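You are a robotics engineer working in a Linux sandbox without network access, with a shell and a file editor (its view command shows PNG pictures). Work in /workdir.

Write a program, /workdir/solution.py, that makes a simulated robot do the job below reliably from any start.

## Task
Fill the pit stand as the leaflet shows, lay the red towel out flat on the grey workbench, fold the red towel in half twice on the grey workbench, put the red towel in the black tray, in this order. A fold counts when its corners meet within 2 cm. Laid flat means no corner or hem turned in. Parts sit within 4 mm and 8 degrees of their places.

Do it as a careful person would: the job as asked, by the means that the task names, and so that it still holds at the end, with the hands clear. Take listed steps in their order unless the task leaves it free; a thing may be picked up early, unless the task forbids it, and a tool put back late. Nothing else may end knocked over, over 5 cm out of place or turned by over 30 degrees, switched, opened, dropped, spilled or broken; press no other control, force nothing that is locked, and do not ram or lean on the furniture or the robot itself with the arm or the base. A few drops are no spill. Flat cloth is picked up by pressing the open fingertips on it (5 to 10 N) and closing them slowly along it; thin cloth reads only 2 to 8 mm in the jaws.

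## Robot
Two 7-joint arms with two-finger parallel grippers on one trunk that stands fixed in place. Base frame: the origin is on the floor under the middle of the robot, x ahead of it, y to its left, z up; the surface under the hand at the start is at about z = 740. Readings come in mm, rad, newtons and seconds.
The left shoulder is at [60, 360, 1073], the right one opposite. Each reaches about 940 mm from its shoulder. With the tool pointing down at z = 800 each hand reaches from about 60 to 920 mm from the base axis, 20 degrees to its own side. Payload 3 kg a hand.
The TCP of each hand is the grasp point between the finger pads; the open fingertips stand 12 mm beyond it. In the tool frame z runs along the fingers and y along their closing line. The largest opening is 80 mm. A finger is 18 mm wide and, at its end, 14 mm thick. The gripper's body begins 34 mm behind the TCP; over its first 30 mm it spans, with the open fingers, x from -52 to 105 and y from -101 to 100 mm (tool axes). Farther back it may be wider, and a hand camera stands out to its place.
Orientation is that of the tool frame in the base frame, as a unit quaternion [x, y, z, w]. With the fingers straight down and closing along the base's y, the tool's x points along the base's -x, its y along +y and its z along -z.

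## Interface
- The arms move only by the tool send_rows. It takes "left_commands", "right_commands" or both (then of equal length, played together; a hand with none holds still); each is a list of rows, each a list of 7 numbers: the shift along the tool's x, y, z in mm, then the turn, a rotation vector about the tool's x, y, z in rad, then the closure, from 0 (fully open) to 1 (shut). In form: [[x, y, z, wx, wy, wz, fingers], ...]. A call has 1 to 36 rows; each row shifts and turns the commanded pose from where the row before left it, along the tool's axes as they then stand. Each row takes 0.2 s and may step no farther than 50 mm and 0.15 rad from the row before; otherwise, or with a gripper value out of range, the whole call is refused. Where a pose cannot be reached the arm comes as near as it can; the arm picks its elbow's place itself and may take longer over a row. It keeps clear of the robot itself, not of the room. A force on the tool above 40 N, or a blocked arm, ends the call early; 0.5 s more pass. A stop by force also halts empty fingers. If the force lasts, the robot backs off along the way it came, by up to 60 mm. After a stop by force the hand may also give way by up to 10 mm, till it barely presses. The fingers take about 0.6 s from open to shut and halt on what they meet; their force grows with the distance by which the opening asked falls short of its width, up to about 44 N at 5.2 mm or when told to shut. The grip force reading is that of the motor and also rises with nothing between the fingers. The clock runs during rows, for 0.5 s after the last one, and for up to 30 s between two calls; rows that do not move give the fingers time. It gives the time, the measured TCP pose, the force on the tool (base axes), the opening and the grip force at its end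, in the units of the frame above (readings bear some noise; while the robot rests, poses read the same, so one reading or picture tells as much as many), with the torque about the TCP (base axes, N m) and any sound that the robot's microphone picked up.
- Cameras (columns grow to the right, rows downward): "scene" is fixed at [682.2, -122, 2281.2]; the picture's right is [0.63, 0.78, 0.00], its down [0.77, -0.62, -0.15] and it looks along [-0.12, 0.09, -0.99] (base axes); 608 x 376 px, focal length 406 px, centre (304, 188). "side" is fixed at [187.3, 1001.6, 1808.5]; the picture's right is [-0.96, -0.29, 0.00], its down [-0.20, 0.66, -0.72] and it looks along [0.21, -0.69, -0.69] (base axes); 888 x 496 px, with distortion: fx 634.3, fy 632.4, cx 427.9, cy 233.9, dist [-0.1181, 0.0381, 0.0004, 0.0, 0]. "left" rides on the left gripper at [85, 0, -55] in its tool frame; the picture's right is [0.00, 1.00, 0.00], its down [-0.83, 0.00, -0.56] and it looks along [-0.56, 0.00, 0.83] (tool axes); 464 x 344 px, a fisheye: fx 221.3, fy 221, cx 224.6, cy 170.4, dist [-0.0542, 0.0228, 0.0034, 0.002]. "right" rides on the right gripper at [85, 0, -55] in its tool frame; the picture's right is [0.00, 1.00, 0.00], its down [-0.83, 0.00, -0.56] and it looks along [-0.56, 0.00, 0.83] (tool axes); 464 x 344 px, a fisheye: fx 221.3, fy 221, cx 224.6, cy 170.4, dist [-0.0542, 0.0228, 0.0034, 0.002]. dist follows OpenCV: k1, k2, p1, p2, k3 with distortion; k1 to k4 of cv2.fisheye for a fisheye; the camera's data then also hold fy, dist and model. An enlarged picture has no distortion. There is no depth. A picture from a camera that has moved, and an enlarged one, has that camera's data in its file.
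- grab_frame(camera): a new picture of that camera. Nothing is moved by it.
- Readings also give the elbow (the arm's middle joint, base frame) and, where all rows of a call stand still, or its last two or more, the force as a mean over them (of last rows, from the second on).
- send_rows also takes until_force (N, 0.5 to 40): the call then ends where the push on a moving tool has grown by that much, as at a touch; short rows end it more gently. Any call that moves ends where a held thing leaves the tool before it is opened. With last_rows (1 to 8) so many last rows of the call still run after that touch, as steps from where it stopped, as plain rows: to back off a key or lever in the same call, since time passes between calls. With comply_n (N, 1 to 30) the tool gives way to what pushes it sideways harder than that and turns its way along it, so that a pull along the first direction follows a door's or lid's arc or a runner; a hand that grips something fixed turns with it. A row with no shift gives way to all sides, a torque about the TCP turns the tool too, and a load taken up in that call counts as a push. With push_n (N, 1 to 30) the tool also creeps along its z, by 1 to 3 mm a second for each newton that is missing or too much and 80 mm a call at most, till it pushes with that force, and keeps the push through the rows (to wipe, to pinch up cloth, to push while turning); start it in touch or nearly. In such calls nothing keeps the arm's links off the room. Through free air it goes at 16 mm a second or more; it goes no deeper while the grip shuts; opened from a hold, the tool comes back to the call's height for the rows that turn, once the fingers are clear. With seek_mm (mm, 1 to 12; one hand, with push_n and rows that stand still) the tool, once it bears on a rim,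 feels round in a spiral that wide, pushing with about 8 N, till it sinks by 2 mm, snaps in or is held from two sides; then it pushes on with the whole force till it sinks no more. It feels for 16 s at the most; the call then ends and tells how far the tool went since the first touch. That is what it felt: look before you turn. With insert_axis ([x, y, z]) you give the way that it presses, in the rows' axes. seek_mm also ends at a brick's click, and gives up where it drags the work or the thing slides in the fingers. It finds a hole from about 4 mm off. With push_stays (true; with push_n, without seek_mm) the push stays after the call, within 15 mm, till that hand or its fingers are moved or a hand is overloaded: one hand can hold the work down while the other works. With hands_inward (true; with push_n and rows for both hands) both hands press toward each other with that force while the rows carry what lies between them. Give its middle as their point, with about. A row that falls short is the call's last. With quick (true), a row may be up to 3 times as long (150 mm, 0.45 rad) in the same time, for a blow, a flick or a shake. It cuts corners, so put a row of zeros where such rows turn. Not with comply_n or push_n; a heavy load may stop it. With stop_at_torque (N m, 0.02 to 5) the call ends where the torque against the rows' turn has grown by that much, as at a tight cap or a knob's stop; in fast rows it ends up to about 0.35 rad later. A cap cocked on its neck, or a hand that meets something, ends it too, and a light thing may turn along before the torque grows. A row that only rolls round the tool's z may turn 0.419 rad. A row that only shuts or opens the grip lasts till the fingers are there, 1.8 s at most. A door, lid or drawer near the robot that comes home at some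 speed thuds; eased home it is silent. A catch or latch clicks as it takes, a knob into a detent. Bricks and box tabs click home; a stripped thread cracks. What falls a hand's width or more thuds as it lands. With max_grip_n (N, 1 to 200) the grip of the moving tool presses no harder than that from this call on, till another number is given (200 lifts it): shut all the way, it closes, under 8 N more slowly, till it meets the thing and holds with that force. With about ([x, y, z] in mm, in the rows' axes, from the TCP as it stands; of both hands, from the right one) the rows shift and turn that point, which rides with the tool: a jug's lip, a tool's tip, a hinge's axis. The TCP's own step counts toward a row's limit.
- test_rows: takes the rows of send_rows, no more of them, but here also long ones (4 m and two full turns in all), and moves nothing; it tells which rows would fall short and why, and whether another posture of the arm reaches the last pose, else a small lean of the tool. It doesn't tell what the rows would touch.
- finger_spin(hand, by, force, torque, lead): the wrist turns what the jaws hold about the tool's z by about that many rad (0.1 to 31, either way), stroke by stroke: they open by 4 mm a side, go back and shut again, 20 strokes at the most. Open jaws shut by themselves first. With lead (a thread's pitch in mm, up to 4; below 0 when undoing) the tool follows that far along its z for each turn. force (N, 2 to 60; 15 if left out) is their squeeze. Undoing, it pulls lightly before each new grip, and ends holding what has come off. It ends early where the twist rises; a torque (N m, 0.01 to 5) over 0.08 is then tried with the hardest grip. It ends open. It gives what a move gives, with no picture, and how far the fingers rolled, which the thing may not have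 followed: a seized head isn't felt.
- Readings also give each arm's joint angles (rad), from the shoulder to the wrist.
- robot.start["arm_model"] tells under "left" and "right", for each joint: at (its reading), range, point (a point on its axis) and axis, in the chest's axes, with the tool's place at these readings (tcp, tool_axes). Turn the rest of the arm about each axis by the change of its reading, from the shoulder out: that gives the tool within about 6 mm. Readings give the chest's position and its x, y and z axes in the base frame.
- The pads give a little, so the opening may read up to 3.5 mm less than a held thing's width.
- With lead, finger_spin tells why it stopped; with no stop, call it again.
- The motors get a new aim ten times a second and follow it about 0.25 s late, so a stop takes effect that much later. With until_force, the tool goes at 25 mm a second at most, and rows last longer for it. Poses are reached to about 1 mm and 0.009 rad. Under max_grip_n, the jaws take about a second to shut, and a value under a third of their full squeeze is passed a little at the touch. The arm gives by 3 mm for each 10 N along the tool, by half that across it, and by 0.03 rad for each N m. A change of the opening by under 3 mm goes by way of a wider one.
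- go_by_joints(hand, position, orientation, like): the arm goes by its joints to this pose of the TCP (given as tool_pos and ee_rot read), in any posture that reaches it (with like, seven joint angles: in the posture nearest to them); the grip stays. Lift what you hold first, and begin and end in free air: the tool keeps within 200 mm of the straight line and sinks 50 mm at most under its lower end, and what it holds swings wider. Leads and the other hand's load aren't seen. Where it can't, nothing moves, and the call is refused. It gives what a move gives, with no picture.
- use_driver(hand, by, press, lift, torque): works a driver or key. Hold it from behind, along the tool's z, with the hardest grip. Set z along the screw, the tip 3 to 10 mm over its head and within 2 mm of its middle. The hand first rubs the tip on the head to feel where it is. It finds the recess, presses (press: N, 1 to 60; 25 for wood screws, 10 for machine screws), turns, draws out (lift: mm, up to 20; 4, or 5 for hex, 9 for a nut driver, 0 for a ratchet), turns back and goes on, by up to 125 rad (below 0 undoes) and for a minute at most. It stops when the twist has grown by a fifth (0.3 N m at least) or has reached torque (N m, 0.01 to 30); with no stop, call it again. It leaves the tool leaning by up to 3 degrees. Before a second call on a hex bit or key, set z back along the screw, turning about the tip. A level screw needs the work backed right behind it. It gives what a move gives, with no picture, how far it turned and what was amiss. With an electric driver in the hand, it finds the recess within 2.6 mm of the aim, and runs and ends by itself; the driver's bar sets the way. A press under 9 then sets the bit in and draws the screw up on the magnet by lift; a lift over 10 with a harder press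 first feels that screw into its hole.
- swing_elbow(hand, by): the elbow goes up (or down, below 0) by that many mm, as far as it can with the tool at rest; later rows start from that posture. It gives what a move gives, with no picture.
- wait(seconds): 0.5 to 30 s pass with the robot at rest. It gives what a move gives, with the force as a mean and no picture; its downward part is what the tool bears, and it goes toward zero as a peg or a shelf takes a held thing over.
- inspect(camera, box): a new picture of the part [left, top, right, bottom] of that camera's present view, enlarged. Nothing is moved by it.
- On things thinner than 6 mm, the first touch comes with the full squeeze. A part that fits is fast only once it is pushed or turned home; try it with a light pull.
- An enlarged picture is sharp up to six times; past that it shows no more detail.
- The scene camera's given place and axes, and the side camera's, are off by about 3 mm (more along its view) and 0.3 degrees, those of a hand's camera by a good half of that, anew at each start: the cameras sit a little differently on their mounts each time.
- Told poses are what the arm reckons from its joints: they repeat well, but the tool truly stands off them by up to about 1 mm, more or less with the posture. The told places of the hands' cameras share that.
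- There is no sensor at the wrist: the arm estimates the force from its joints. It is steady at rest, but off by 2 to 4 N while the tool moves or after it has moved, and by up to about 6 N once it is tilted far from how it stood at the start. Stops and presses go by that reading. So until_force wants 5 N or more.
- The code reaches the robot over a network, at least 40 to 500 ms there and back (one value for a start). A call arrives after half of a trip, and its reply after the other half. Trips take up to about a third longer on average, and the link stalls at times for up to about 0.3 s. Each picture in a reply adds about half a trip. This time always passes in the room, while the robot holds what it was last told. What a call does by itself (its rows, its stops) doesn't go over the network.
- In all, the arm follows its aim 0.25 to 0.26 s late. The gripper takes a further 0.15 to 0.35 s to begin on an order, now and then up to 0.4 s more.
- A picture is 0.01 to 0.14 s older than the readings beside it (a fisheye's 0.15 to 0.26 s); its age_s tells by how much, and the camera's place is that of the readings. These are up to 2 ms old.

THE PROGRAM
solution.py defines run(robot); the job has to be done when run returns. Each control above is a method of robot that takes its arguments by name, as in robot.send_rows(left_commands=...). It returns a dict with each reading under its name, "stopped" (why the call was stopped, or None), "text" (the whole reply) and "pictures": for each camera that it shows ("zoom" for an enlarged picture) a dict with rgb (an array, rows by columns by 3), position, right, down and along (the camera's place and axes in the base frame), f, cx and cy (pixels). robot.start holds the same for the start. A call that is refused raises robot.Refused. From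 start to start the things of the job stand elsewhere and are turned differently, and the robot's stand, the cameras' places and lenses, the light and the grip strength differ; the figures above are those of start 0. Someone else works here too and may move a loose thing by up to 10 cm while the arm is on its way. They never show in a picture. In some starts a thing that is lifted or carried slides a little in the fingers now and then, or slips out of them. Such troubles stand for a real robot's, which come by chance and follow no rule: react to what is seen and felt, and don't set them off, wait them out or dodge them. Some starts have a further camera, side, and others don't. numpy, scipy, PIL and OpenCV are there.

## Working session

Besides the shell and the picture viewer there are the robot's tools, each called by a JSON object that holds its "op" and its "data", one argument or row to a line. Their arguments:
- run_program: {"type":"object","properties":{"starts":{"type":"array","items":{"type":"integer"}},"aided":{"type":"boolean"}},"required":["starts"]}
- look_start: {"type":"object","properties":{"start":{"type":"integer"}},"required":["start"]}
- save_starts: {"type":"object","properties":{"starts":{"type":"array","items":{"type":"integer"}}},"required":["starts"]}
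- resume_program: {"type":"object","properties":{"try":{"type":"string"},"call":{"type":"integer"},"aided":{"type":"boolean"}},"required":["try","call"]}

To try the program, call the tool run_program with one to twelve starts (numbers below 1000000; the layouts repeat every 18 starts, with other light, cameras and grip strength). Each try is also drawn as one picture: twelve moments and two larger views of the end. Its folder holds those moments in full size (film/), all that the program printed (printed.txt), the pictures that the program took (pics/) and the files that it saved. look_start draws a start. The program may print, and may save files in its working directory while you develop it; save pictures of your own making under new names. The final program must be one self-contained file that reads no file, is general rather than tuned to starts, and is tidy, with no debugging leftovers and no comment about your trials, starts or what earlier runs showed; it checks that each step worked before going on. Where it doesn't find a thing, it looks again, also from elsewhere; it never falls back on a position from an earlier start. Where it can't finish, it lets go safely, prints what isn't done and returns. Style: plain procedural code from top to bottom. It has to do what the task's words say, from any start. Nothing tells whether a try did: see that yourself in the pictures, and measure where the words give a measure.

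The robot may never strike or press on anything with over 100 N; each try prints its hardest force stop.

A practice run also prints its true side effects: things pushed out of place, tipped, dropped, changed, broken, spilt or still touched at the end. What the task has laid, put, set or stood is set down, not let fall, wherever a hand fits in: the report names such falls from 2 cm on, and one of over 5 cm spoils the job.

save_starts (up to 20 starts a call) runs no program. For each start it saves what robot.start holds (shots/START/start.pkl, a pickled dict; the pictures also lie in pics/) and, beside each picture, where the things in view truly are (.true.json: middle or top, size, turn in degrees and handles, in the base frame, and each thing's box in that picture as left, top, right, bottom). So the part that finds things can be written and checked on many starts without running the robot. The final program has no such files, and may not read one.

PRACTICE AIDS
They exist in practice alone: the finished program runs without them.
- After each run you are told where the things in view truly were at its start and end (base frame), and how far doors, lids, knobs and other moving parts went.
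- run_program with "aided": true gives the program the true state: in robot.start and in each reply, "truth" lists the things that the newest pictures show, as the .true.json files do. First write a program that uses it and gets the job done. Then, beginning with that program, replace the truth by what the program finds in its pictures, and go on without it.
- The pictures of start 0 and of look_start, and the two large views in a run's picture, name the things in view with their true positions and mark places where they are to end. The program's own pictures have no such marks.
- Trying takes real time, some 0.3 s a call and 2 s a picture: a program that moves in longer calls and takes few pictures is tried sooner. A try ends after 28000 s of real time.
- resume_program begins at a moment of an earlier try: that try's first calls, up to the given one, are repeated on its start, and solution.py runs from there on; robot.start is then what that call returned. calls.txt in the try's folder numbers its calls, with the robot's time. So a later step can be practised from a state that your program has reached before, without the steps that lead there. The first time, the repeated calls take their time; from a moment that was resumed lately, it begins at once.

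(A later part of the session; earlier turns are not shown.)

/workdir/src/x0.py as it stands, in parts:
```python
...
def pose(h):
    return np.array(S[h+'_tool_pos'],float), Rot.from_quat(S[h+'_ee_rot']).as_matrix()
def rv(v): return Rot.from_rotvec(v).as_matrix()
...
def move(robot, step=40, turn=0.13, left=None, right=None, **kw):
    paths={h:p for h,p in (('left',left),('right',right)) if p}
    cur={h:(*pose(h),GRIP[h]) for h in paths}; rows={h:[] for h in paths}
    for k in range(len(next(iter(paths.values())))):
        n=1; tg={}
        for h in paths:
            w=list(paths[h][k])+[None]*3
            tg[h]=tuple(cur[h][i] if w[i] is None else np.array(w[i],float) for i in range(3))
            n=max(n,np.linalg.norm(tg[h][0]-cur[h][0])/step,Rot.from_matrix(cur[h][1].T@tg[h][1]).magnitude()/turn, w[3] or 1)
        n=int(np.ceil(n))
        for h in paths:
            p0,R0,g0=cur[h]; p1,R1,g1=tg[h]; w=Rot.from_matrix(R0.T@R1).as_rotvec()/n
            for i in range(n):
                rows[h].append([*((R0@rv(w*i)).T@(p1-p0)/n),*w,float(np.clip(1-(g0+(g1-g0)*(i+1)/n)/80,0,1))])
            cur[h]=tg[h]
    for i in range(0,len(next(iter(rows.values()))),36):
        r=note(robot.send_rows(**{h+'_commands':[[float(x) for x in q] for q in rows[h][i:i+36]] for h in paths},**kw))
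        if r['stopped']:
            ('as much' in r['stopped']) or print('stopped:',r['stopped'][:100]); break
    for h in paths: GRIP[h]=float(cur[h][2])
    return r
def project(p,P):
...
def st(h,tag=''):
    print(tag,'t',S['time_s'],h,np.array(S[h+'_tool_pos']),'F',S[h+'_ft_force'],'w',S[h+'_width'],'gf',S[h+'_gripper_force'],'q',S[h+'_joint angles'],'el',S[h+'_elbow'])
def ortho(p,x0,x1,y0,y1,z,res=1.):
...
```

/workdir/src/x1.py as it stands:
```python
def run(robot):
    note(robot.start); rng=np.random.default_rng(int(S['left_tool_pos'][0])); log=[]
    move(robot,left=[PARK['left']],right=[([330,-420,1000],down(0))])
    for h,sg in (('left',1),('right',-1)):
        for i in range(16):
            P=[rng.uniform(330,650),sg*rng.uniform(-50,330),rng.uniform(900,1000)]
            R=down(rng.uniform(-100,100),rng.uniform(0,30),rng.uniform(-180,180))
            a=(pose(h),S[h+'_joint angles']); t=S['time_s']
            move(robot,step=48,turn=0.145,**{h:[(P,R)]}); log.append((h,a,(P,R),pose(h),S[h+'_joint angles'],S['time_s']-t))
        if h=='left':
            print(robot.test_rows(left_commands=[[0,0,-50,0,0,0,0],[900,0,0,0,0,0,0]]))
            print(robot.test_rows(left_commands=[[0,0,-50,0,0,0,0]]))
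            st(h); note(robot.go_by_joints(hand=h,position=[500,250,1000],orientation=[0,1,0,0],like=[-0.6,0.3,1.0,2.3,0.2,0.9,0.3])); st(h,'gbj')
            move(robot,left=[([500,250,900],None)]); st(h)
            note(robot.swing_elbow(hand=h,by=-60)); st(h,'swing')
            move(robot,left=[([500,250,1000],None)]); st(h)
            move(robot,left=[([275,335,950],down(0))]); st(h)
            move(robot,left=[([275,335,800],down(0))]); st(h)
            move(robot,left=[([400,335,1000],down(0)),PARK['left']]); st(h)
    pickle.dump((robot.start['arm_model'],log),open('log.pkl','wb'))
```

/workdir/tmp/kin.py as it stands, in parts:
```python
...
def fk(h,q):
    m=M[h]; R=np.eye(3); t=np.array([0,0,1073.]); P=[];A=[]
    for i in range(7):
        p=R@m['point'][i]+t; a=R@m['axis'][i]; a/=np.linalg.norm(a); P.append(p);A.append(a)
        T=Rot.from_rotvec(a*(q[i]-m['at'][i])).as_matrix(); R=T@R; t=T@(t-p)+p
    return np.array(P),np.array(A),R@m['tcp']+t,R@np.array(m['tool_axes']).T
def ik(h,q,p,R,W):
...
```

```bash
cd /workdir
cat > src/a_core.py <<'E'
"""Fill the pit stand, lay the red towel flat, fold it twice and put it in the tray.

Lengths are in mm. A pose is a 4 x 4 matrix in the base frame. Angles are in degrees,
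except for joint angles and rotation vectors.
"""
import itertools

import cv2
import numpy as np
from scipy import ndimage
from scipy.optimize import least_squares
from scipy.spatial.transform import Rotation

HANDS = ('left', 'right')
OTHER = {'left': 'right', 'right': 'left'}
SIDE = {'left': 1.0, 'right': -1.0}
BENCH_Z = 740.0
HOVER_Z = BENCH_Z + 210.0
UP = np.array([0.0, 0.0, 1.0])
FULL_OPENING = 80.0

# What the program has learned so far in this run.
S = {}


class Trouble(Exception):
    """A step did not work."""


# ---------------------------------------------------------------- poses

def unit(v):
    v = np.asarray(v, float)
    return v / (np.linalg.norm(v, axis=-1, keepdims=True) + 1e-12)


def length(v):
    return np.linalg.norm(v, axis=-1)


def heading(v):
    return float(np.degrees(np.arctan2(v[1], v[0])))


def way(angle):
    """The level unit vector with this heading."""
    return np.array([np.cos(np.radians(angle)), np.sin(np.radians(angle)), 0.0])


def wrap(angle, period=360.0):
    return (angle + period / 2) % period - period / 2


def at_height(p, z):
    return np.array([p[0], p[1], z], float)


def shift(x, y=None, z=None):
    pose = np.eye(4)
    pose[:3, 3] = x if y is None else (x, y, z)
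    return pose


def turn(axis, angle):
    pose = np.eye(4)
    pose[:3, :3] = Rotation.from_rotvec(unit(axis) * np.radians(angle)).as_matrix()
    return pose


def nudge(six):
    """The pose given by a shift and a rotation vector."""
    pose = shift(six[:3])
    pose[:3, :3] = Rotation.from_rotvec(six[3:]).as_matrix()
    return pose


def frame(origin, y_axis, z_axis):
    z = unit(z_axis)
    x = unit(np.cross(y_axis, z))
    pose = shift(origin)
    pose[:3, :3] = np.column_stack([x, np.cross(z, x), z])
    return pose


def inverse(pose):
    return np.linalg.inv(pose)


def place_of(pose):
    return pose[..., :3, 3].copy()


def carry(pose, points):
    return np.asarray(points, float) @ pose[:3, :3].T + pose[:3, 3]


def raised(pose, by):
    return shift(0, 0, by) @ pose


def raised_to(pose, z):
    return raised(pose, z - pose[2, 3])


def angle_between(a, b):
    return float(np.degrees(Rotation.from_matrix(a[:3, :3].T @ b[:3, :3]).magnitude()))


def pointing_down(place, camera_heading, lean=0.0):
    """A tool pose with its camera on the given side; a positive lean lowers the camera."""
    return frame(place, way(camera_heading - 90), -UP) @ turn([0, 1, 0], -lean)


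def blend(a, b, parts):
    """Poses on the straight way from a to b."""
    parts = np.asarray(parts, float)[:, None]
    spin = Rotation.from_matrix(a[:3, :3].T @ b[:3, :3]).as_rotvec()
    poses = np.tile(np.eye(4), (len(parts), 1, 1))
    poses[:, :3, :3] = a[:3, :3] @ Rotation.from_rotvec(parts * spin).as_matrix()
    poses[:, :3, 3] = a[:3, 3] + parts * (b[:3, 3] - a[:3, 3])
    return poses


def block(pose, size):
    """An obstacle: a box about the pose's origin."""
    return pose, np.asarray(size, float) / 2


def box_corners(centre, size):
    return np.asarray(centre, float) + np.array(list(itertools.product((-.5, .5), repeat=3))) * size


# ---------------------------------------------------------------- the arms' kinematics

# Balls that cover the right arm when it stands straight up: link, place from the shoulder, radius.
ARM_BALLS = np.array([
    (0, 0, 0, -270, 85), (1, 0, 0, -170, 64), (1, 0, -25, -90, 62), (1, 0, -70, 0, 62),
    (2, 0, 70, 0, 62), (2, 0, 0, 0, 62), (2, 0, 35, 80, 62), (2, 0, 0, 160, 62),
    (3, 0, 0, 230, 60), (3, 82, 60, 316, 55), (4, 82, 0, 316, 55), (4, 82, -60, 316, 55),
    (4, 30, -25, 375, 56), (5, 0, 0, 455, 60), (5, 0, 40, 520, 50), (5, 0, 75, 575, 40),
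    (5, 0, 88, 635, 42), (5, 0, 82, 700, 52), (5, 0, 35, 700, 52), (6, 0, -5, 700, 52),
    (6, -45, 0, 700, 52), (6, -88, 0, 660, 50), (6, -88, 0, 715, 50), (7, -88, 0, 770, 48)], float)
# Balls that cover the hand and its camera, and one finger at zero opening: place from the TCP, radius.
HAND_BALLS = np.array(
    [(-58, 0, -122, 32), (-28, 0, -60, 24), (86, 0, -58, 22), (55, 0, -78, 15)]
    + [(0, y, -55, 23) for y in (-82, -55, -28, 0, 28, 55, 82)]
    + [(0, y, -78, 28) for y in (-75, -38, 0, 38, 75)], float)
FINGER_BALLS = np.array([(0, 15, -28, 12), (0, 11, -12, 11), (0, 6, 4, 9)], float)
FIRST_HAND_BALL = len(ARM_BALLS)
FIRST_FINGER_BALL = FIRST_HAND_BALL + len(HAND_BALLS)
LOAD_BALLS = 3
RADII = np.concatenate([ARM_BALLS[:, 4], HAND_BALLS[:, 3], FINGER_BALLS[:, 3], FINGER_BALLS[:, 3],
                        [15.0] * LOAD_BALLS])
JOINT_MARGIN = 0.06
STRETCHED_ELBOW = 0.62
ARM_TO_ARM_GAP = 15.0


def link_motions(points, axes, angles):
    """How each link is moved when the joints turn by the angles (postures x 7)."""
    motions = [np.tile(np.eye(4), (len(angles), 1, 1))]
    for point, axis, angle in zip(points, axes, angles.T):
        skew = np.cross(np.eye(3), axis)
        step = motions[0].copy()
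        step[:, :3, :3] += (np.sin(angle)[:, None, None] * skew
                            + (1 - np.cos(angle))[:, None, None] * (skew @ skew))
        step[:, :3, 3] = point - step[:, :3, :3] @ point
        motions.append(motions[-1] @ step)
    return np.stack(motions, 1)


def read_arm(start, hand):
    """The arm's joints and tool as they stand with all joint angles at zero."""
    told = start['arm_model'][hand]
    chest = np.array(start['chest position'])
    points, axes = chest + told['point'], unit(told['axis'])
    tool = shift(chest + told['tcp'])
    tool[:3, :3] = Rotation.from_matrix(np.array(told['tool_axes']).T).as_matrix()
    back = link_motions(points, axes, -np.array([told['at']]))[0]
    limits = np.array(told['range']) + [JOINT_MARGIN, -JOINT_MARGIN]
    limits[3, 0] = STRETCHED_ELBOW
    return {'points': np.array([carry(m, p) for m, p in zip(back, points)]),
            'axes': np.array([m[:3, :3] @ a for m, a in zip(back, axes)]),
            'tool': back[7] @ tool, 'low': limits[:, 0], 'high': limits[:, 1]}


def shoulder(hand):
    return S['arms'][hand]['points'][0]


def tool_poses(hand, joints):
    arm = S['arms'][hand]
    return link_motions(arm['points'], arm['axes'], joints)[:, 7] @ arm['tool']


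def solve_joints(hand, joints, goals, rounds, keep_first=False):
    """Moves each posture to its goal by the least joint motion, as the controller does."""
    arm = S['arms'][hand]
    for done in range(rounds + 1):
        motions = link_motions(arm['points'], arm['axes'], joints)
        tool = motions[:, 7] @ arm['tool']
        spin = Rotation.from_matrix(goals[:, :3, :3] @ tool[:, :3, :3].transpose(0, 2, 1)).as_rotvec()
        miss = np.hstack([(goals[:, :3, 3] - tool[:, :3, 3]) / 300, spin])
        if done == rounds:
            return joints, length(miss) < 0.006
        axes = np.einsum('njab,jb->nja', motions[:, :7, :3, :3], arm['axes'])
        points = np.einsum('njab,jb->nja', motions[:, :7, :3, :3], arm['points']) + motions[:, :7, :3, 3]
        effect = np.concatenate([np.cross(axes, tool[:, None, :3, 3] - points) / 300, axes], 2)
        if keep_first:
            effect[:, 0] = 0
        gram = effect.transpose(0, 2, 1) @ effect + 1e-4 * np.eye(6)
        step = (effect @ np.linalg.solve(gram, miss[..., None]))[..., 0]
        joints = joints + step / np.maximum(1, np.abs(step).max(1, keepdims=True) / 0.5)


def ball_places(hand, joints, opening):
    """Where the balls of the arm, the hand and what it holds are (postures x balls x 3)."""
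    arm = S['arms'][hand]
    finger = FINGER_BALLS[:, :3] + [0, opening / 2, 0]
    on_tool = np.vstack([HAND_BALLS[:, :3], finger, finger * [1, -1, 1], S['load'][hand]])
    at_zero = np.vstack([arm['points'][0] + ARM_BALLS[:, 1:4] * [1, -SIDE[hand], 1], carry(arm['tool'], on_tool)])
    links = np.concatenate([ARM_BALLS[:, 0].astype(int), [7] * len(on_tool)])
    motions = link_motions(arm['points'], arm['axes'], joints)[:, links]
    return np.einsum('nkab,kb->nka', motions[..., :3, :3], at_zero) + motions[..., :3, 3]


def set_load(hand, ends=((0, 0, -50), (0, 0, -50))):
    """Tells the planner from where to where, in the tool frame, the held thing reaches."""
    S['load'][hand] = np.linspace(ends[0], ends[1], LOAD_BALLS)


def block_distance(obstacle, points):
    pose, half = obstacle
    beyond = np.abs((points - pose[:3, 3]) @ pose[:3, :3]) - half
    return length(np.maximum(beyond, 0)) + np.minimum(beyond.max(-1), 0)


def ball_gap(a, radii_a, b, radii_b):
    squares = (a * a).sum(-1)[..., :, None] + (b * b).sum(-1)[..., None, :] - 2 * a @ np.swapaxes(b, -1, -2)
    return (np.sqrt(np.maximum(squares, 0)) - radii_a[:, None] - radii_b).min((-1, -2))


def room_gap(balls, ignore=()):
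    """The least gap from the arm to the bench, the known obstacles and its own base."""
    spare = RADII + np.where(np.arange(len(RADII)) < FIRST_HAND_BALL, 10, 0)
    gap = (balls[:, 4:FIRST_FINGER_BALL, 2] - spare[4:FIRST_FINGER_BALL]).min(1) - BENCH_Z
    for name, obstacle in S['obstacles'].items():
        if name not in ignore:
            gap = np.minimum(gap, (block_distance(obstacle, balls[:, 7:]) - spare[7:]).min(1))
    return np.minimum(gap, ball_gap(balls[:, :7], RADII[:7], balls[:, 16:], RADII[16:]) - 25)


def arms_gap(balls, other_balls):
    """The least gap between the two arms, fingers and loads apart."""
    n = FIRST_FINGER_BALL
    return ball_gap(balls[..., :n, :], RADII[:n], other_balls[..., :n, :], RADII[:n]) - ARM_TO_ARM_GAP


def balls_now(hand):
    return ball_places(hand, joints_of(hand)[None], width_of(hand))


def gap_cost(gap):
    return 30.0 / (np.clip(gap, 0, 40) + 4.0)


def ways_to_do(hand, options, opening, ignore=(), alone=True):
    """The postures in which the arm gets through an option's poses, the best first.

    An option is a dict with 'poses' (equally many in each) and 'cost'.
    """
    arm = S['arms'][hand]
    swings = np.array([0, .4, -.4, .8, -.8, 1.2, -1.2, 1.6, -1.6])
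    paths = np.array([np.concatenate([o['poses'][:1]] + [blend(a, b, (1 / 3, 2 / 3, 1)) for a, b
                                                          in zip(o['poses'], o['poses'][1:])]) for o in options])
    which = np.repeat(np.arange(len(options)), len(swings))
    swing = np.tile(swings, len(options))
    first = paths[which, 0]
    wrist = first[:, :3, 3] - 207 * first[:, :3, 2] - shoulder(hand)
    bearing = np.arctan2(wrist[:, 1], wrist[:, 0])
    joints = np.tile([0, 0.3, 0, 2.1, 0, 0.9, 0], (len(which), 1))
    joints[:, 0] = -SIDE[hand] * (bearing + swing)
    joints[:, 2] = SIDE[hand] * swing
    roll = tool_poses(hand, joints)[:, :3, :3].transpose(0, 2, 1) @ first[:, :3, :3]
    joints[:, 6] = -SIDE[hand] * np.arctan2(roll[:, 1, 0] - roll[:, 0, 1], roll[:, 0, 0] + roll[:, 1, 1])
    joints, _ = solve_joints(hand, joints, first, 12, keep_first=True)
    middle = (arm['low'] + arm['high']) / 2
    joints = middle + wrap(joints - middle, 2 * np.pi)
    track, least = joints[:, None][:, :0], np.full(len(which), np.inf)
    for k in range(paths.shape[1]):
        joints, good = solve_joints(hand, joints, paths[which, k], 3)
        balls = ball_places(hand, joints, opening)
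        least = np.minimum(least, room_gap(balls, ignore))
        if alone:
            least = np.minimum(least, arms_gap(balls, balls_now(OTHER[hand])))
        good &= (least > 0) & (joints > arm['low']).all(1) & (joints < arm['high']).all(1)
        track = np.concatenate([track, joints[:, None]], 1)
        joints, track, least, which, swing = (a[good] for a in (joints, track, least, which, swing))
        if not len(which):
            return []
    slack = np.minimum(track - arm['low'], arm['high'] - track).min((1, 2))
    cost = (np.array([options[i]['cost'] for i in which]) + gap_cost(least) + np.abs(swing)
            + 0.2 / (np.minimum(slack, 0.5) + 0.06) + 0.15 * np.abs(track[:, 0] - joints_of(hand)).max(1))
    return [dict(options[which[i]], cost=cost[i], joints=track[i]) for i in np.argsort(cost)]


def best_pair(options, opening, ignore=()):
    """The best way for both arms to get through their poses together, or None."""
    ways = {h: ways_to_do(h, options[h], opening, ignore, alone=False)[:60] for h in HANDS}
    if not all(ways.values()):
        return None
    balls = {h: np.array([ball_places(h, w['joints'], opening) for w in ways[h]], np.float32) for h in HANDS}
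    right_costs = np.array([w['cost'] for w in ways['right']])
    best = None
    for left, left_balls in zip(ways['left'], balls['left']):
        if best and left['cost'] + right_costs[0] + gap_cost(np.inf) >= best['cost']:
            break
        gap = arms_gap(balls['right'], left_balls).min(1)
        cost = np.where(gap > 0, left['cost'] + right_costs + gap_cost(gap), np.inf)
        if cost.min() < (best['cost'] if best else np.inf):
            best = {'cost': cost.min(), 'left': left, 'right': ways['right'][cost.argmin()]}
    return best


# ---------------------------------------------------------------- moving

def pose_of(hand):
    pose = shift(S['now'][hand + '_tool_pos'])
    pose[:3, :3] = Rotation.from_quat(S['now'][hand + '_ee_rot']).as_matrix()
    return pose


def joints_of(hand):
    return np.array(S['now'][hand + '_joint angles'])


def width_of(hand):
    return S['now'][hand + '_width']


def force_on(hand):
    return np.array(S['now'][hand + '_ft_force'])


def call(control, **arguments):
    """Uses one of the robot's controls and keeps its readings."""
    try:
        reply = getattr(S['robot'], control)(**arguments)
    except S['robot'].Refused as refusal:
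        raise Trouble(f'{control} was refused: {refusal}')
    S['now'].update(reply)
    return reply


def move(steps, pace=40.0, may_stop=False, **manner):
    """Takes one hand or both through their steps; tells why it was stopped, or None.

    A step is a pose to go to in a straight line, or an opening to take for one row.
    The pace is in mm a row.
    """
    rows = {h: [] for h in steps}
    last = {h: pose_of(h) for h in steps}
    for goals in zip(*steps.values()):
        count = 1
        for hand, goal in zip(steps, goals):
            if np.ndim(goal):
                count = max(count, int(np.ceil(max(length(place_of(goal - last[hand])) / pace,
                                                   angle_between(last[hand], goal) / 8.0))))
        for hand, goal in zip(steps, goals):
            if not np.ndim(goal):
                S['opening'][hand], goal = float(np.clip(goal, 0, FULL_OPENING)), last[hand]
            for pose in blend(last[hand], goal, np.arange(1, count + 1) / count):
                change = inverse(last[hand]) @ pose
                rows[hand].append([*change[:3, 3].tolist(), *Rotation.from_matrix(change[:3, :3]).as_rotvec().tolist(),
                                   1 - S['opening'][hand] / FULL_OPENING])
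                last[hand] = pose
    for begin in range(0, max(map(len, rows.values())), 36):
        stopped = call('send_rows', **{h + '_commands': r[begin:begin + 36] for h, r in rows.items()},
                       **manner)['stopped']
        if stopped and not may_stop:
            raise Trouble(stopped)
        if stopped:
            return stopped
    return None


def joint_way_gap(hand, a, b):
    balls = ball_places(hand, np.linspace(a, b, 25)[2:-2], width_of(hand))
    lowest = (balls[:, FIRST_HAND_BALL:, 2] - RADII[FIRST_HAND_BALL:]).min(1)
    sag = lowest.min() - min(lowest[0] - 20, lowest[-1] - 20, BENCH_Z + 100)
    return min(room_gap(balls).min(), arms_gap(balls, balls_now(OTHER[hand])).min(), sag)


def go_by_joints(hand, goal):
    begin = joints_of(hand)
    poses = tool_poses(hand, np.linspace(begin, goal, 3))
    bulge = place_of(poses[1] - (poses[0] + poses[2]) / 2)
    legs = 1 if length(bulge) < 120 else 3
    for joints in np.linspace(begin, goal, legs + 1)[1:]:
        pose = tool_poses(hand, joints[None])[0]
        stopped = call('go_by_joints', hand=hand, position=pose[:3, 3].tolist(), like=joints.tolist(),
                       orientation=Rotation.from_matrix(pose[:3, :3]).as_quat().tolist())['stopped']
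        if stopped:
            raise Trouble(stopped)


def travel(hand, goal):
    """Brings the arm into a posture by a clear way."""
    begin = joints_of(hand)
    if np.abs(goal - begin).max() < 0.01:
        return
    if joint_way_gap(hand, begin, goal) < 12:
        halfway = (begin + goal) / 2
        detours = [halfway + [SIDE[hand] * aside, -back, 0, -back * straighten, 0, 0, 0]
                   for back in (0, .2, .4, .7) for aside in (0, -.3, .3, -.6) for straighten in (0, .7, -.7)]
        detours = np.clip(detours, S['arms'][hand]['low'], S['arms'][hand]['high'])
        gaps = [min(joint_way_gap(hand, begin, d), joint_way_gap(hand, d, goal), 15) for d in detours]
        if max(gaps) < 0:
            raise Trouble(f'the {hand} arm has no clear way')
        if np.argmax(gaps):
            go_by_joints(hand, detours[np.argmax(gaps)])
    go_by_joints(hand, goal)


def rise(hand, z=HOVER_Z):
    """Lifts the hand straight up, as near to the height as the arm can go."""
    pose, joints = pose_of(hand), joints_of(hand)[None]
    arm, top = S['arms'][hand], pose[2, 3]
    for height in np.linspace(top, z, 9)[1:]:
        joints, good = solve_joints(hand, joints, raised_to(pose, height)[None], 3)
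        if not good[0] or (joints < arm['low'] - 0.04).any() or (joints > arm['high'] + 0.04).any():
            break
        top = height
    if top > pose[2, 3] + 5:
        move({hand: [raised_to(pose, top)]})


def go_to_one_of(hand, options, opening=None, ignore=()):
    """Brings the hand to the first pose of the best option and returns that option."""
    ways = ways_to_do(hand, options, width_of(hand) if opening is None else opening, ignore)
    if not ways:
        raise Trouble(f'the {hand} hand cannot reach {place_of(options[0]["poses"][-1]).round()}')
    travel(hand, ways[0]['joints'][0])
    return ways[0]


def park(hand):
    """Takes the arm out of the way of the other arm and of the scene camera."""
    place = shoulder(hand) + {'left': (130, 330, -60), 'right': (330, 20, -40)}[hand]
    if length(place_of(pose_of(hand)) - place) > 20:
        rise(hand)
        camera = heading(place - shoulder(hand)) + 180
        go_to_one_of(hand, [{'poses': [pointing_down(place, camera)], 'cost': 0}])


def prepare(robot):
    S.clear()
    S.update(robot=robot, now=dict(robot.start), obstacles={}, load={},
             arms={h: read_arm(robot.start, h) for h in HANDS},
             opening={h: robot.start[h + '_width'] for h in HANDS})
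    for hand in HANDS:
        set_load(hand)


E
cat > tmp/t1.py <<'E'
import pickle,time,json
exec(open('/workdir/src/a_core.py').read())
exec('def project'+open('/workdir/src/x0.py').read().split('def project')[1].split('def camera_now')[0])
np.set_printoptions(precision=2,suppress=True,linewidth=200)
class R: pass
ims=[]
for s,c in ((0,'side'),(14,'side'),(8,'side'),(6,'scene')):
    r=R(); r.start=pickle.load(open(f'shots/{s}/start.pkl','rb')); prepare(r)
    p=r.start['pictures'][c]; im=p['rgb'][:,:,::-1].copy()
    for h in HANDS:
        for b,rad in zip(balls_now(h)[0],RADII):
            u=project(p,b); cv2.circle(im,tuple(u.astype(int)),int(rad*p['f']/((b-p['position'])@p['along'])),(0,0,255),1)
    ims.append(cv2.resize(im,(800,460)))
cv2.imwrite('tmp/a.png',np.vstack([np.hstack(ims[:2]),np.hstack(ims[2:])]))
q=np.array([[-2.173, 1.304, 2.138, 3.032, -0.981, 1.367, 0.869]]); b=ball_places('left',q,80); print('self',ball_gap(b[:, :7], RADII[:7], b[:, 16:], RADII[16:]))
for xy in ((275,335),(300,386),(350,386),(500,250),(776,153)):
  for lean in (0,15,-15,-30):
    t=time.time(); o=[{'poses':[pointing_down([*xy,z],a,lean) for z in (930,790)],'cost':0,'a':a} for a in range(0,360,30)]
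    w=ways_to_do('left',o,40); print(xy,lean,'%.2fs'%(time.time()-t),len(w),sorted({x['a'] for x in w}),w and (w[0]['a'],w[0]['cost'].round(1),w[0]['joints'][0]))
E
python3 tmp/t1.py
```

```text
self [5.95]
(275, 335) 0 0.03s 0 [] []
(275, 335) 15 0.03s 0 [] []
(275, 335) -15 0.03s 0 [] []
(275, 335) -30 0.04s 11 [150, 180, 210] (180, np.float64(2.8), array([ 0.08, -0.47,  0.  ,  2.9 ,  0.05,  1.23,  0.05]))
(300, 386) 0 0.03s 0 [] []
(300, 386) 15 0.03s 0 [] []
(300, 386) -15 0.03s 0 [] []
(300, 386) -30 0.03s 26 [120, 150, 180, 210, 240] (180, np.float64(1.9), array([-0.08, -0.38, -0.  ,  2.83, -0.04,  1.21, -0.05]))
(350, 386) 0 0.03s 0 [] []
(350, 386) 15 0.03s 19 [0, 30, 60, 90, 300, 330] (0, np.float64(2.5), array([-0.08, -0.41, -0.  ,  2.86, -0.03,  0.95, -3.2 ]))
(350, 386) -15 0.03s 26 [120, 150, 180, 210, 240, 270] (180, np.float64(2.1), array([-0.08, -0.4 , -0.  ,  2.86, -0.03,  0.95, -0.06]))
(350, 386) -30 0.04s 43 [90, 120, 150, 180, 210, 240, 270] (180, np.float64(1.3), array([-0.07, -0.22, -0.  ,  2.68, -0.04,  1.2 , -0.05]))
(500, 250) 0 0.04s 91 [0, 30, 60, 90, 120, 150, 180, 210, 240, 270, 300, 330] (180, np.float64(1.1), array([ 0.24, -0.05,  0.  ,  2.54,  0.  ,  0.65,  0.24]))
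(500, 250) 15 0.04s 71 [0, 30, 60, 90, 120, 150, 180, 210, 240, 270, 300, 330] (210, np.float64(1.4), array([ 0.33, -0.09, -0.08,  2.64, -0.46,  0.44,  1.18]))
(500, 250) -15 0.04s 84 [0, 30, 60, 90, 120, 150, 180, 210, 240, 270, 300] (150, np.float64(1.1), array([ 0.27,  0.06, -0.01,  2.35, -0.08,  0.99, -0.21]))
(500, 250) -30 0.04s 93 [0, 30, 60, 90, 120, 150, 180, 210, 240, 270, 300, 330] (210, np.float64(1.1), array([0.11, 0.16, 0.02, 2.23, 0.33, 1.2 , 0.46]))
(776, 153) 0 0.04s 75 [0, 30, 60, 90, 120, 150, 180, 210, 240, 270, 300, 330] (120, np.float64(1.2), array([ 0.28,  0.77,  0.  ,  1.29, -0.  ,  1.09, -0.77]))
(776, 153) 15 0.04s 49 [0, 30, 60, 90, 120, 150, 180, 210, 240, 270, 300, 330] (150, np.float64(1.2), array([ 0.26,  0.64,  0.01,  1.59,  0.09,  0.66, -0.32]))
(776, 153) -15 0.04s 52 [0, 30, 60, 90, 120, 150, 180, 210, 240, 270, 300, 330] (240, np.float64(1.2), array([0.21, 0.83, 0.02, 1.17, 0.25, 1.23, 1.18]))
(776, 153) -30 0.04s 36 [0, 30, 60, 90, 240, 270, 300, 330] (270, np.float64(1.2), array([0.14, 0.73, 0.05, 1.41, 0.59, 0.98, 1.42]))
```

View /workdir/tmp/a.png

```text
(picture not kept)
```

```bash
cd /workdir
cat > src/b_cam.py <<'E'
# ---------------------------------------------------------------- cameras

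def camera_pose(picture):
    return frame(picture['position'], picture['down'], picture['along'])


def read_cameras():
    pictures = S['robot'].start['pictures']
    S['cameras'] = {name: dict(p, pose=camera_pose(p)) for name, p in pictures.items()}
    S['fixed'] = [name for name in ('scene', 'side') if name in pictures]
    S['mount'] = {h: inverse(pose_of(h)) @ S['cameras'][h]['pose'] for h in HANDS}
    S['trim'] = {name: np.eye(4) for name in pictures}


def project(view, points):
    local = (np.asarray(points, float) - view['pose'][:3, 3]) @ view['pose'][:3, :3]
    if view.get('model') == 'fisheye':
        off_axis = length(local[..., :2]) + 1e-9
        angle = np.arctan2(off_axis, local[..., 2])
        scale = angle * np.polyval([*view['dist'][::-1], 1], angle ** 2) / off_axis
    else:
        scale = 1 / np.maximum(local[..., 2], 1.0)
        if view.get('model') == 'radial':
            scale = scale * np.polyval([*view['dist'][1::-1], 1], (length(local[..., :2]) * scale) ** 2)
    return local[..., :2] * scale[..., None] * (view['f'], view.get('fy', view['f'])) + (view['cx'], view['cy']) - 0.5


def rays(view, pixels):
    flat = (np.asarray(pixels, float) + 0.5 - (view['cx'], view['cy'])) / view['f']
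    return unit(flat @ view['pose'][:3, :2].T + view['pose'][:3, 2])


def on_level(view, pixels, z):
    """Where the pixels of an enlarged picture lie on the level plane at height z."""
    ray, eye = rays(view, pixels), place_of(view['pose'])
    return eye + ray * (z - eye[2]) / np.minimum(ray[..., 2:], -1e-3)


def look(camera, points):
    """An enlarged picture that shows the points."""
    whole = S['cameras'][camera]
    if camera in HANDS:
        whole = dict(whole, pose=pose_of(camera) @ S['mount'][camera])
    pixels, size = project(whole, points), np.array(whole['rgb'].shape[1::-1])
    low = np.clip(pixels.min(0), 0, size - 24)
    high = np.clip(pixels.max(0), low + 24, size)
    view = call('inspect', camera=camera, box=[int(v) for v in (*low, *high)])['pictures']['zoom']
    return dict(view, camera=camera, pose=camera_pose(view) @ S['trim'][camera])


def in_picture(view, pixels, border=2):
    return ((pixels >= border) & (pixels <= np.array(view['rgb'].shape[1::-1]) - 1 - border)).all(-1)


def sample(image, pixels):
    """The image's values at pixels of any shape, between the pixel centres too."""
    grid = np.asarray(pixels, np.float32).reshape(len(pixels), -1, 2)
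    values = cv2.remap(image, grid, None, cv2.INTER_LINEAR, borderMode=cv2.BORDER_REPLICATE)
    return values.reshape(np.shape(pixels)[:-1] + image.shape[2:])


E
cat > src/dev.py <<'E'
import pickle, time
np.set_printoptions(precision=1, suppress=True, linewidth=200)
def log(*a):
    with open('log.txt','a') as f: print('%6.1f #%d'%(S['now'].get('time_s',0),S.get('ncall',0)),*a,file=f)
_call=call
def call(control,**a):
    S['ncall']=S.get('ncall',0)+1
    r=_call(control,**a)
    for l in r['text'].split('\n'):
        if not l.startswith(('left_','right_','time_s','chest','left joints','right joints','stops so')) and len(l)>6 and 'of its own' not in l: log('  >>',control,l[:260])
    for t in r.get('truth') or []:
        S.setdefault('truth',{})[t['name']]=t
    return r
_look=look
def look(camera,points):
    v=_look(camera,points); S['nview']=n=S.get('nview',0)+1; v['n']=n
    pickle.dump(dict(v,now={k:x for k,x in S['now'].items() if k not in('pictures','text','arm_model')}),open('v%03d.pkl'%n,'wb')); log('view',n,camera)
    return v
E
cat > src/x1.py <<'E'
def run(robot):
    prepare(robot); read_cameras()
    T=robot.start['truth']; b=[t for t in T if t['name']=='grey workbench'][0]['top']
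    S['obstacles']['leaflet']=block(shift(b[0]+190,b[1]+160,870),(120,420,265))
    park('right')
    st=np.array([t for t in T if t['name']=='pit stand'][0]['centre'])
    def view(p,heads,z,size,lean=0):
        o=[]
        for a in heads:
            for l in (lean,lean-15,lean+15):
                o.append({'poses':[pointing_down(at_height(p,z),a,l)],'cost':abs(l-lean)/5})
        try: go_to_one_of('left',o)
        except Trouble as e: print(e); return
        look('left',box_corners(p,size))
    for a in (180,90,0,270): view(st,[a],950,(130,230,22))
    view(st,[180],880,(100,100,22))
    for t in T:
        if any(k in t['name'] for k in ('tube','battery','silver','orange nut')):
            view(np.array(t['centre']),[180,150,210],950,(100,100,60)); view(np.array(t['centre']),[180,150,210],860,(60,60,70)); rise('left')
E
./mk a_core b_cam dev x1
```

```text
(no output)
```

{"op": "run_program", "data": {
  "starts": [12,15],
  "aided": true
}}

```text
start 12: the program crashed; ended at 25 s after 16 calls; force stops 0; side effects: none; picture: runs/013_start12/film.png
truly, at the start (base frame, mm): pit stand middle [458.0, 304.0, 751.0], turned 82.0 degrees; red oil tube middle [488.0, 3.0, 779.0], turned 92.0 degrees; yellow oil tube middle [756.0, 224.0, 779.0], turned 127.0 degrees; green oil tube middle [678.0, 88.0, 779.0], turned -8.0 degrees; hard case battery middle [777.0, 343.0, 769.0], turned 23.0 degrees; hard case battery middle [702.0, 137.0, 756.0], turned 154.0 degrees; purple nut driver middle [596.0, 290.0, 754.0], turned -90.0 degrees; orange nut driver middle [596.0, 386.0, 754.0], turned -90.0 degrees; teal nut driver middle [596.0, 194.0, 754.0], turned -90.0 degrees; pink nut driver middle [596.0, 338.0, 754.0], turned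 -90.0 degrees; silver nut driver middle [596.0, 242.0, 754.0], turned -90.0 degrees; red towel middle [786.0, -249.0, 758.0], its own corners [[753.0, -239.0, 743.0], [704.0, -335.0, 743.0], [933.0, -281.0, 744.0], [779.0, -100.0, 744.0]], 37% lying open; grey workbench top [770.0, 40.0, 740.0], turned 90.0 degrees; towel tray top [500.0, -246.0, 744.0], turned -84.0 degrees; pit kit board middle [630.0, 290.0, 743.0], turned -90.0 degrees; black tray middle [500.0, -246.0, 755.0], turned -84.0 degrees
truly, at the end (base frame, mm): pit stand middle [458.0, 304.0, 751.0], turned 82.0 degrees; red oil tube middle [488.0, 3.0, 779.0], turned 92.0 degrees; yellow oil tube middle [756.0, 224.0, 779.0], turned 127.0 degrees; green oil tube middle [678.0, 88.0, 779.0], turned -8.0 degrees; hard case battery middle [777.0, 343.0, 769.0], turned 23.0 degrees; hard case battery middle [702.0, 137.0, 756.0], turned 154.0 degrees; purple nut driver middle [596.0, 290.0, 754.0], turned -90.0 degrees; orange nut driver middle [596.0, 386.0, 754.0], turned -90.0 degrees; teal nut driver middle [596.0, 194.0, 754.0], turned -90.0 degrees; pink nut driver middle [596.0, 338.0, 754.0], turned -90.0 degrees; silver nut driver middle [596.0, 242.0, 754.0], turned -90.0 degrees; red towel middle [786.0, -249.0, 758.0], its own corners [[753.0, -239.0, 743.0], [704.0, -335.0, 743.0], [933.0, -281.0, 744.0], [779.0, -100.0, 744.0]], 37% lying open; grey workbench top [770.0, 40.0, 740.0], turned 90.0 degrees; towel tray top [500.0, -246.0, 744.0], turned -84.0 degrees; black tray middle [500.0, -246.0, 755.0], turned -84.0 degrees; pit kit board middle [630.0, 290.0, 743.0], turned -90.0 degrees
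Traceback (most recent call last):
  File "solution.py", line 348, in call
    reply = getattr(S['robot'], control)(**arguments)
Refused: -0.0012499999999999734 is not a number from 0 to 1

During handling of the above exception, another exception occurred:

Traceback (most recent call last):
  File "solution.py", line 562, in run
    view(np.array(t['centre']),[180,150,210],950,(100,100,60)); view(np.array(t['centre']),[180,150,210],860,(60,60,70)); rise('left')
                                                                                                                          ~~~~^^^^^^^^
  File "solution.py", line 435, in rise
    move({hand: [raised_to(pose, top)]})
    ~~~~^^^^^^^^^^^^^^^^^^^^^^^^^^^^^^^^
  File "solution.py", line 378, in move
    stopped = call('send_rows', **{h + '_commands': r[begin:begin + 36] for h, r in rows.items()},
              ~~~~^^^^^^^^^^^^^^^^^^^^^^^^^^^^^^^^^^^^^^^^^^^^^^^^^^^^^^^^^^^^^^^^^^^^^^^^^^^^^^^^
  File "solution.py", line 533, in call
    r=_call(control,**a)
  File "solution.py", line 350, in call
    raise Trouble(f'{control} was refused: {refusal}')
<run_path>.Trouble: send_rows was refused: -0.0012499999999999734 is not a number from 0 to 1

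start 15: the program ran to its end; ended at 53 s after 46 calls; force stops 0; side effects: none; picture: runs/013_start15/film.png
truly, at the start (base frame, mm): pit stand middle [351.0, 114.0, 751.0], turned -102.0 degrees; red oil tube middle [364.0, 268.0, 779.0], turned 78.0 degrees; yellow oil tube middle [423.0, 361.0, 779.0], turned -43.0 degrees; green oil tube middle [670.0, 334.0, 753.0], turned -80.0 degrees; hard case battery middle [648.0, 236.0, 769.0], turned -18.0 degrees; hard case battery middle [614.0, 44.0, 769.0], turned 69.0 degrees; purple nut driver middle [496.0, 190.0, 754.0], turned -90.0 degrees; orange nut driver middle [496.0, 286.0, 754.0], turned -90.0 degrees; teal nut driver middle [496.0, 94.0, 754.0], turned -90.0 degrees; pink nut driver middle [496.0, 238.0, 754.0], turned -90.0 degrees; silver nut driver middle [496.0, 142.0, 754.0], turned -90.0 degrees; red towel middle [692.0, -433.0, 758.0], its own corners [[673.0, -415.0, 743.0], [582.0, -474.0, 743.0], [805.0, -529.0, 744.0], [739.0, -288.0, 744.0]], 37% lying open; grey workbench top [670.0, -60.0, 740.0], turned 90.0 degrees; towel tray top [413.0, -332.0, 744.0], turned -93.0 degrees; black tray middle [413.0, -332.0, 755.0], turned -93.0 degrees; pit stand leaflet middle [822.0, 93.0, 873.0], turned -95.0 degrees
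truly, at the end (base frame, mm): pit stand middle [351.0, 114.0, 751.0], turned -102.0 degrees; red oil tube middle [364.0, 268.0, 779.0], turned 78.0 degrees; yellow oil tube middle [423.0, 361.0, 779.0], turned -43.0 degrees; green oil tube middle [670.0, 334.0, 753.0], turned -80.0 degrees; hard case battery middle [648.0, 236.0, 769.0], turned -18.0 degrees; hard case battery middle [614.0, 44.0, 769.0], turned 69.0 degrees; purple nut driver middle [496.0, 190.0, 754.0], turned -90.0 degrees; orange nut driver middle [496.0, 286.0, 754.0], turned -90.0 degrees; teal nut driver middle [496.0, 94.0, 754.0], turned -90.0 degrees; pink nut driver middle [496.0, 238.0, 754.0], turned -90.0 degrees; silver nut driver middle [496.0, 142.0, 754.0], turned -90.0 degrees; red towel middle [692.0, -433.0, 758.0], its own corners [[673.0, -415.0, 743.0], [582.0, -474.0, 743.0], [805.0, -529.0, 744.0], [739.0, -288.0, 744.0]], 37% lying open; grey workbench top [670.0, -60.0, 740.0], turned 90.0 degrees; towel tray top [413.0, -332.0, 744.0], turned -93.0 degrees; pit kit board middle [530.0, 190.0, 743.0], turned -90.0 degrees; black tray middle [413.0, -332.0, 755.0], turned -93.0 degrees
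```

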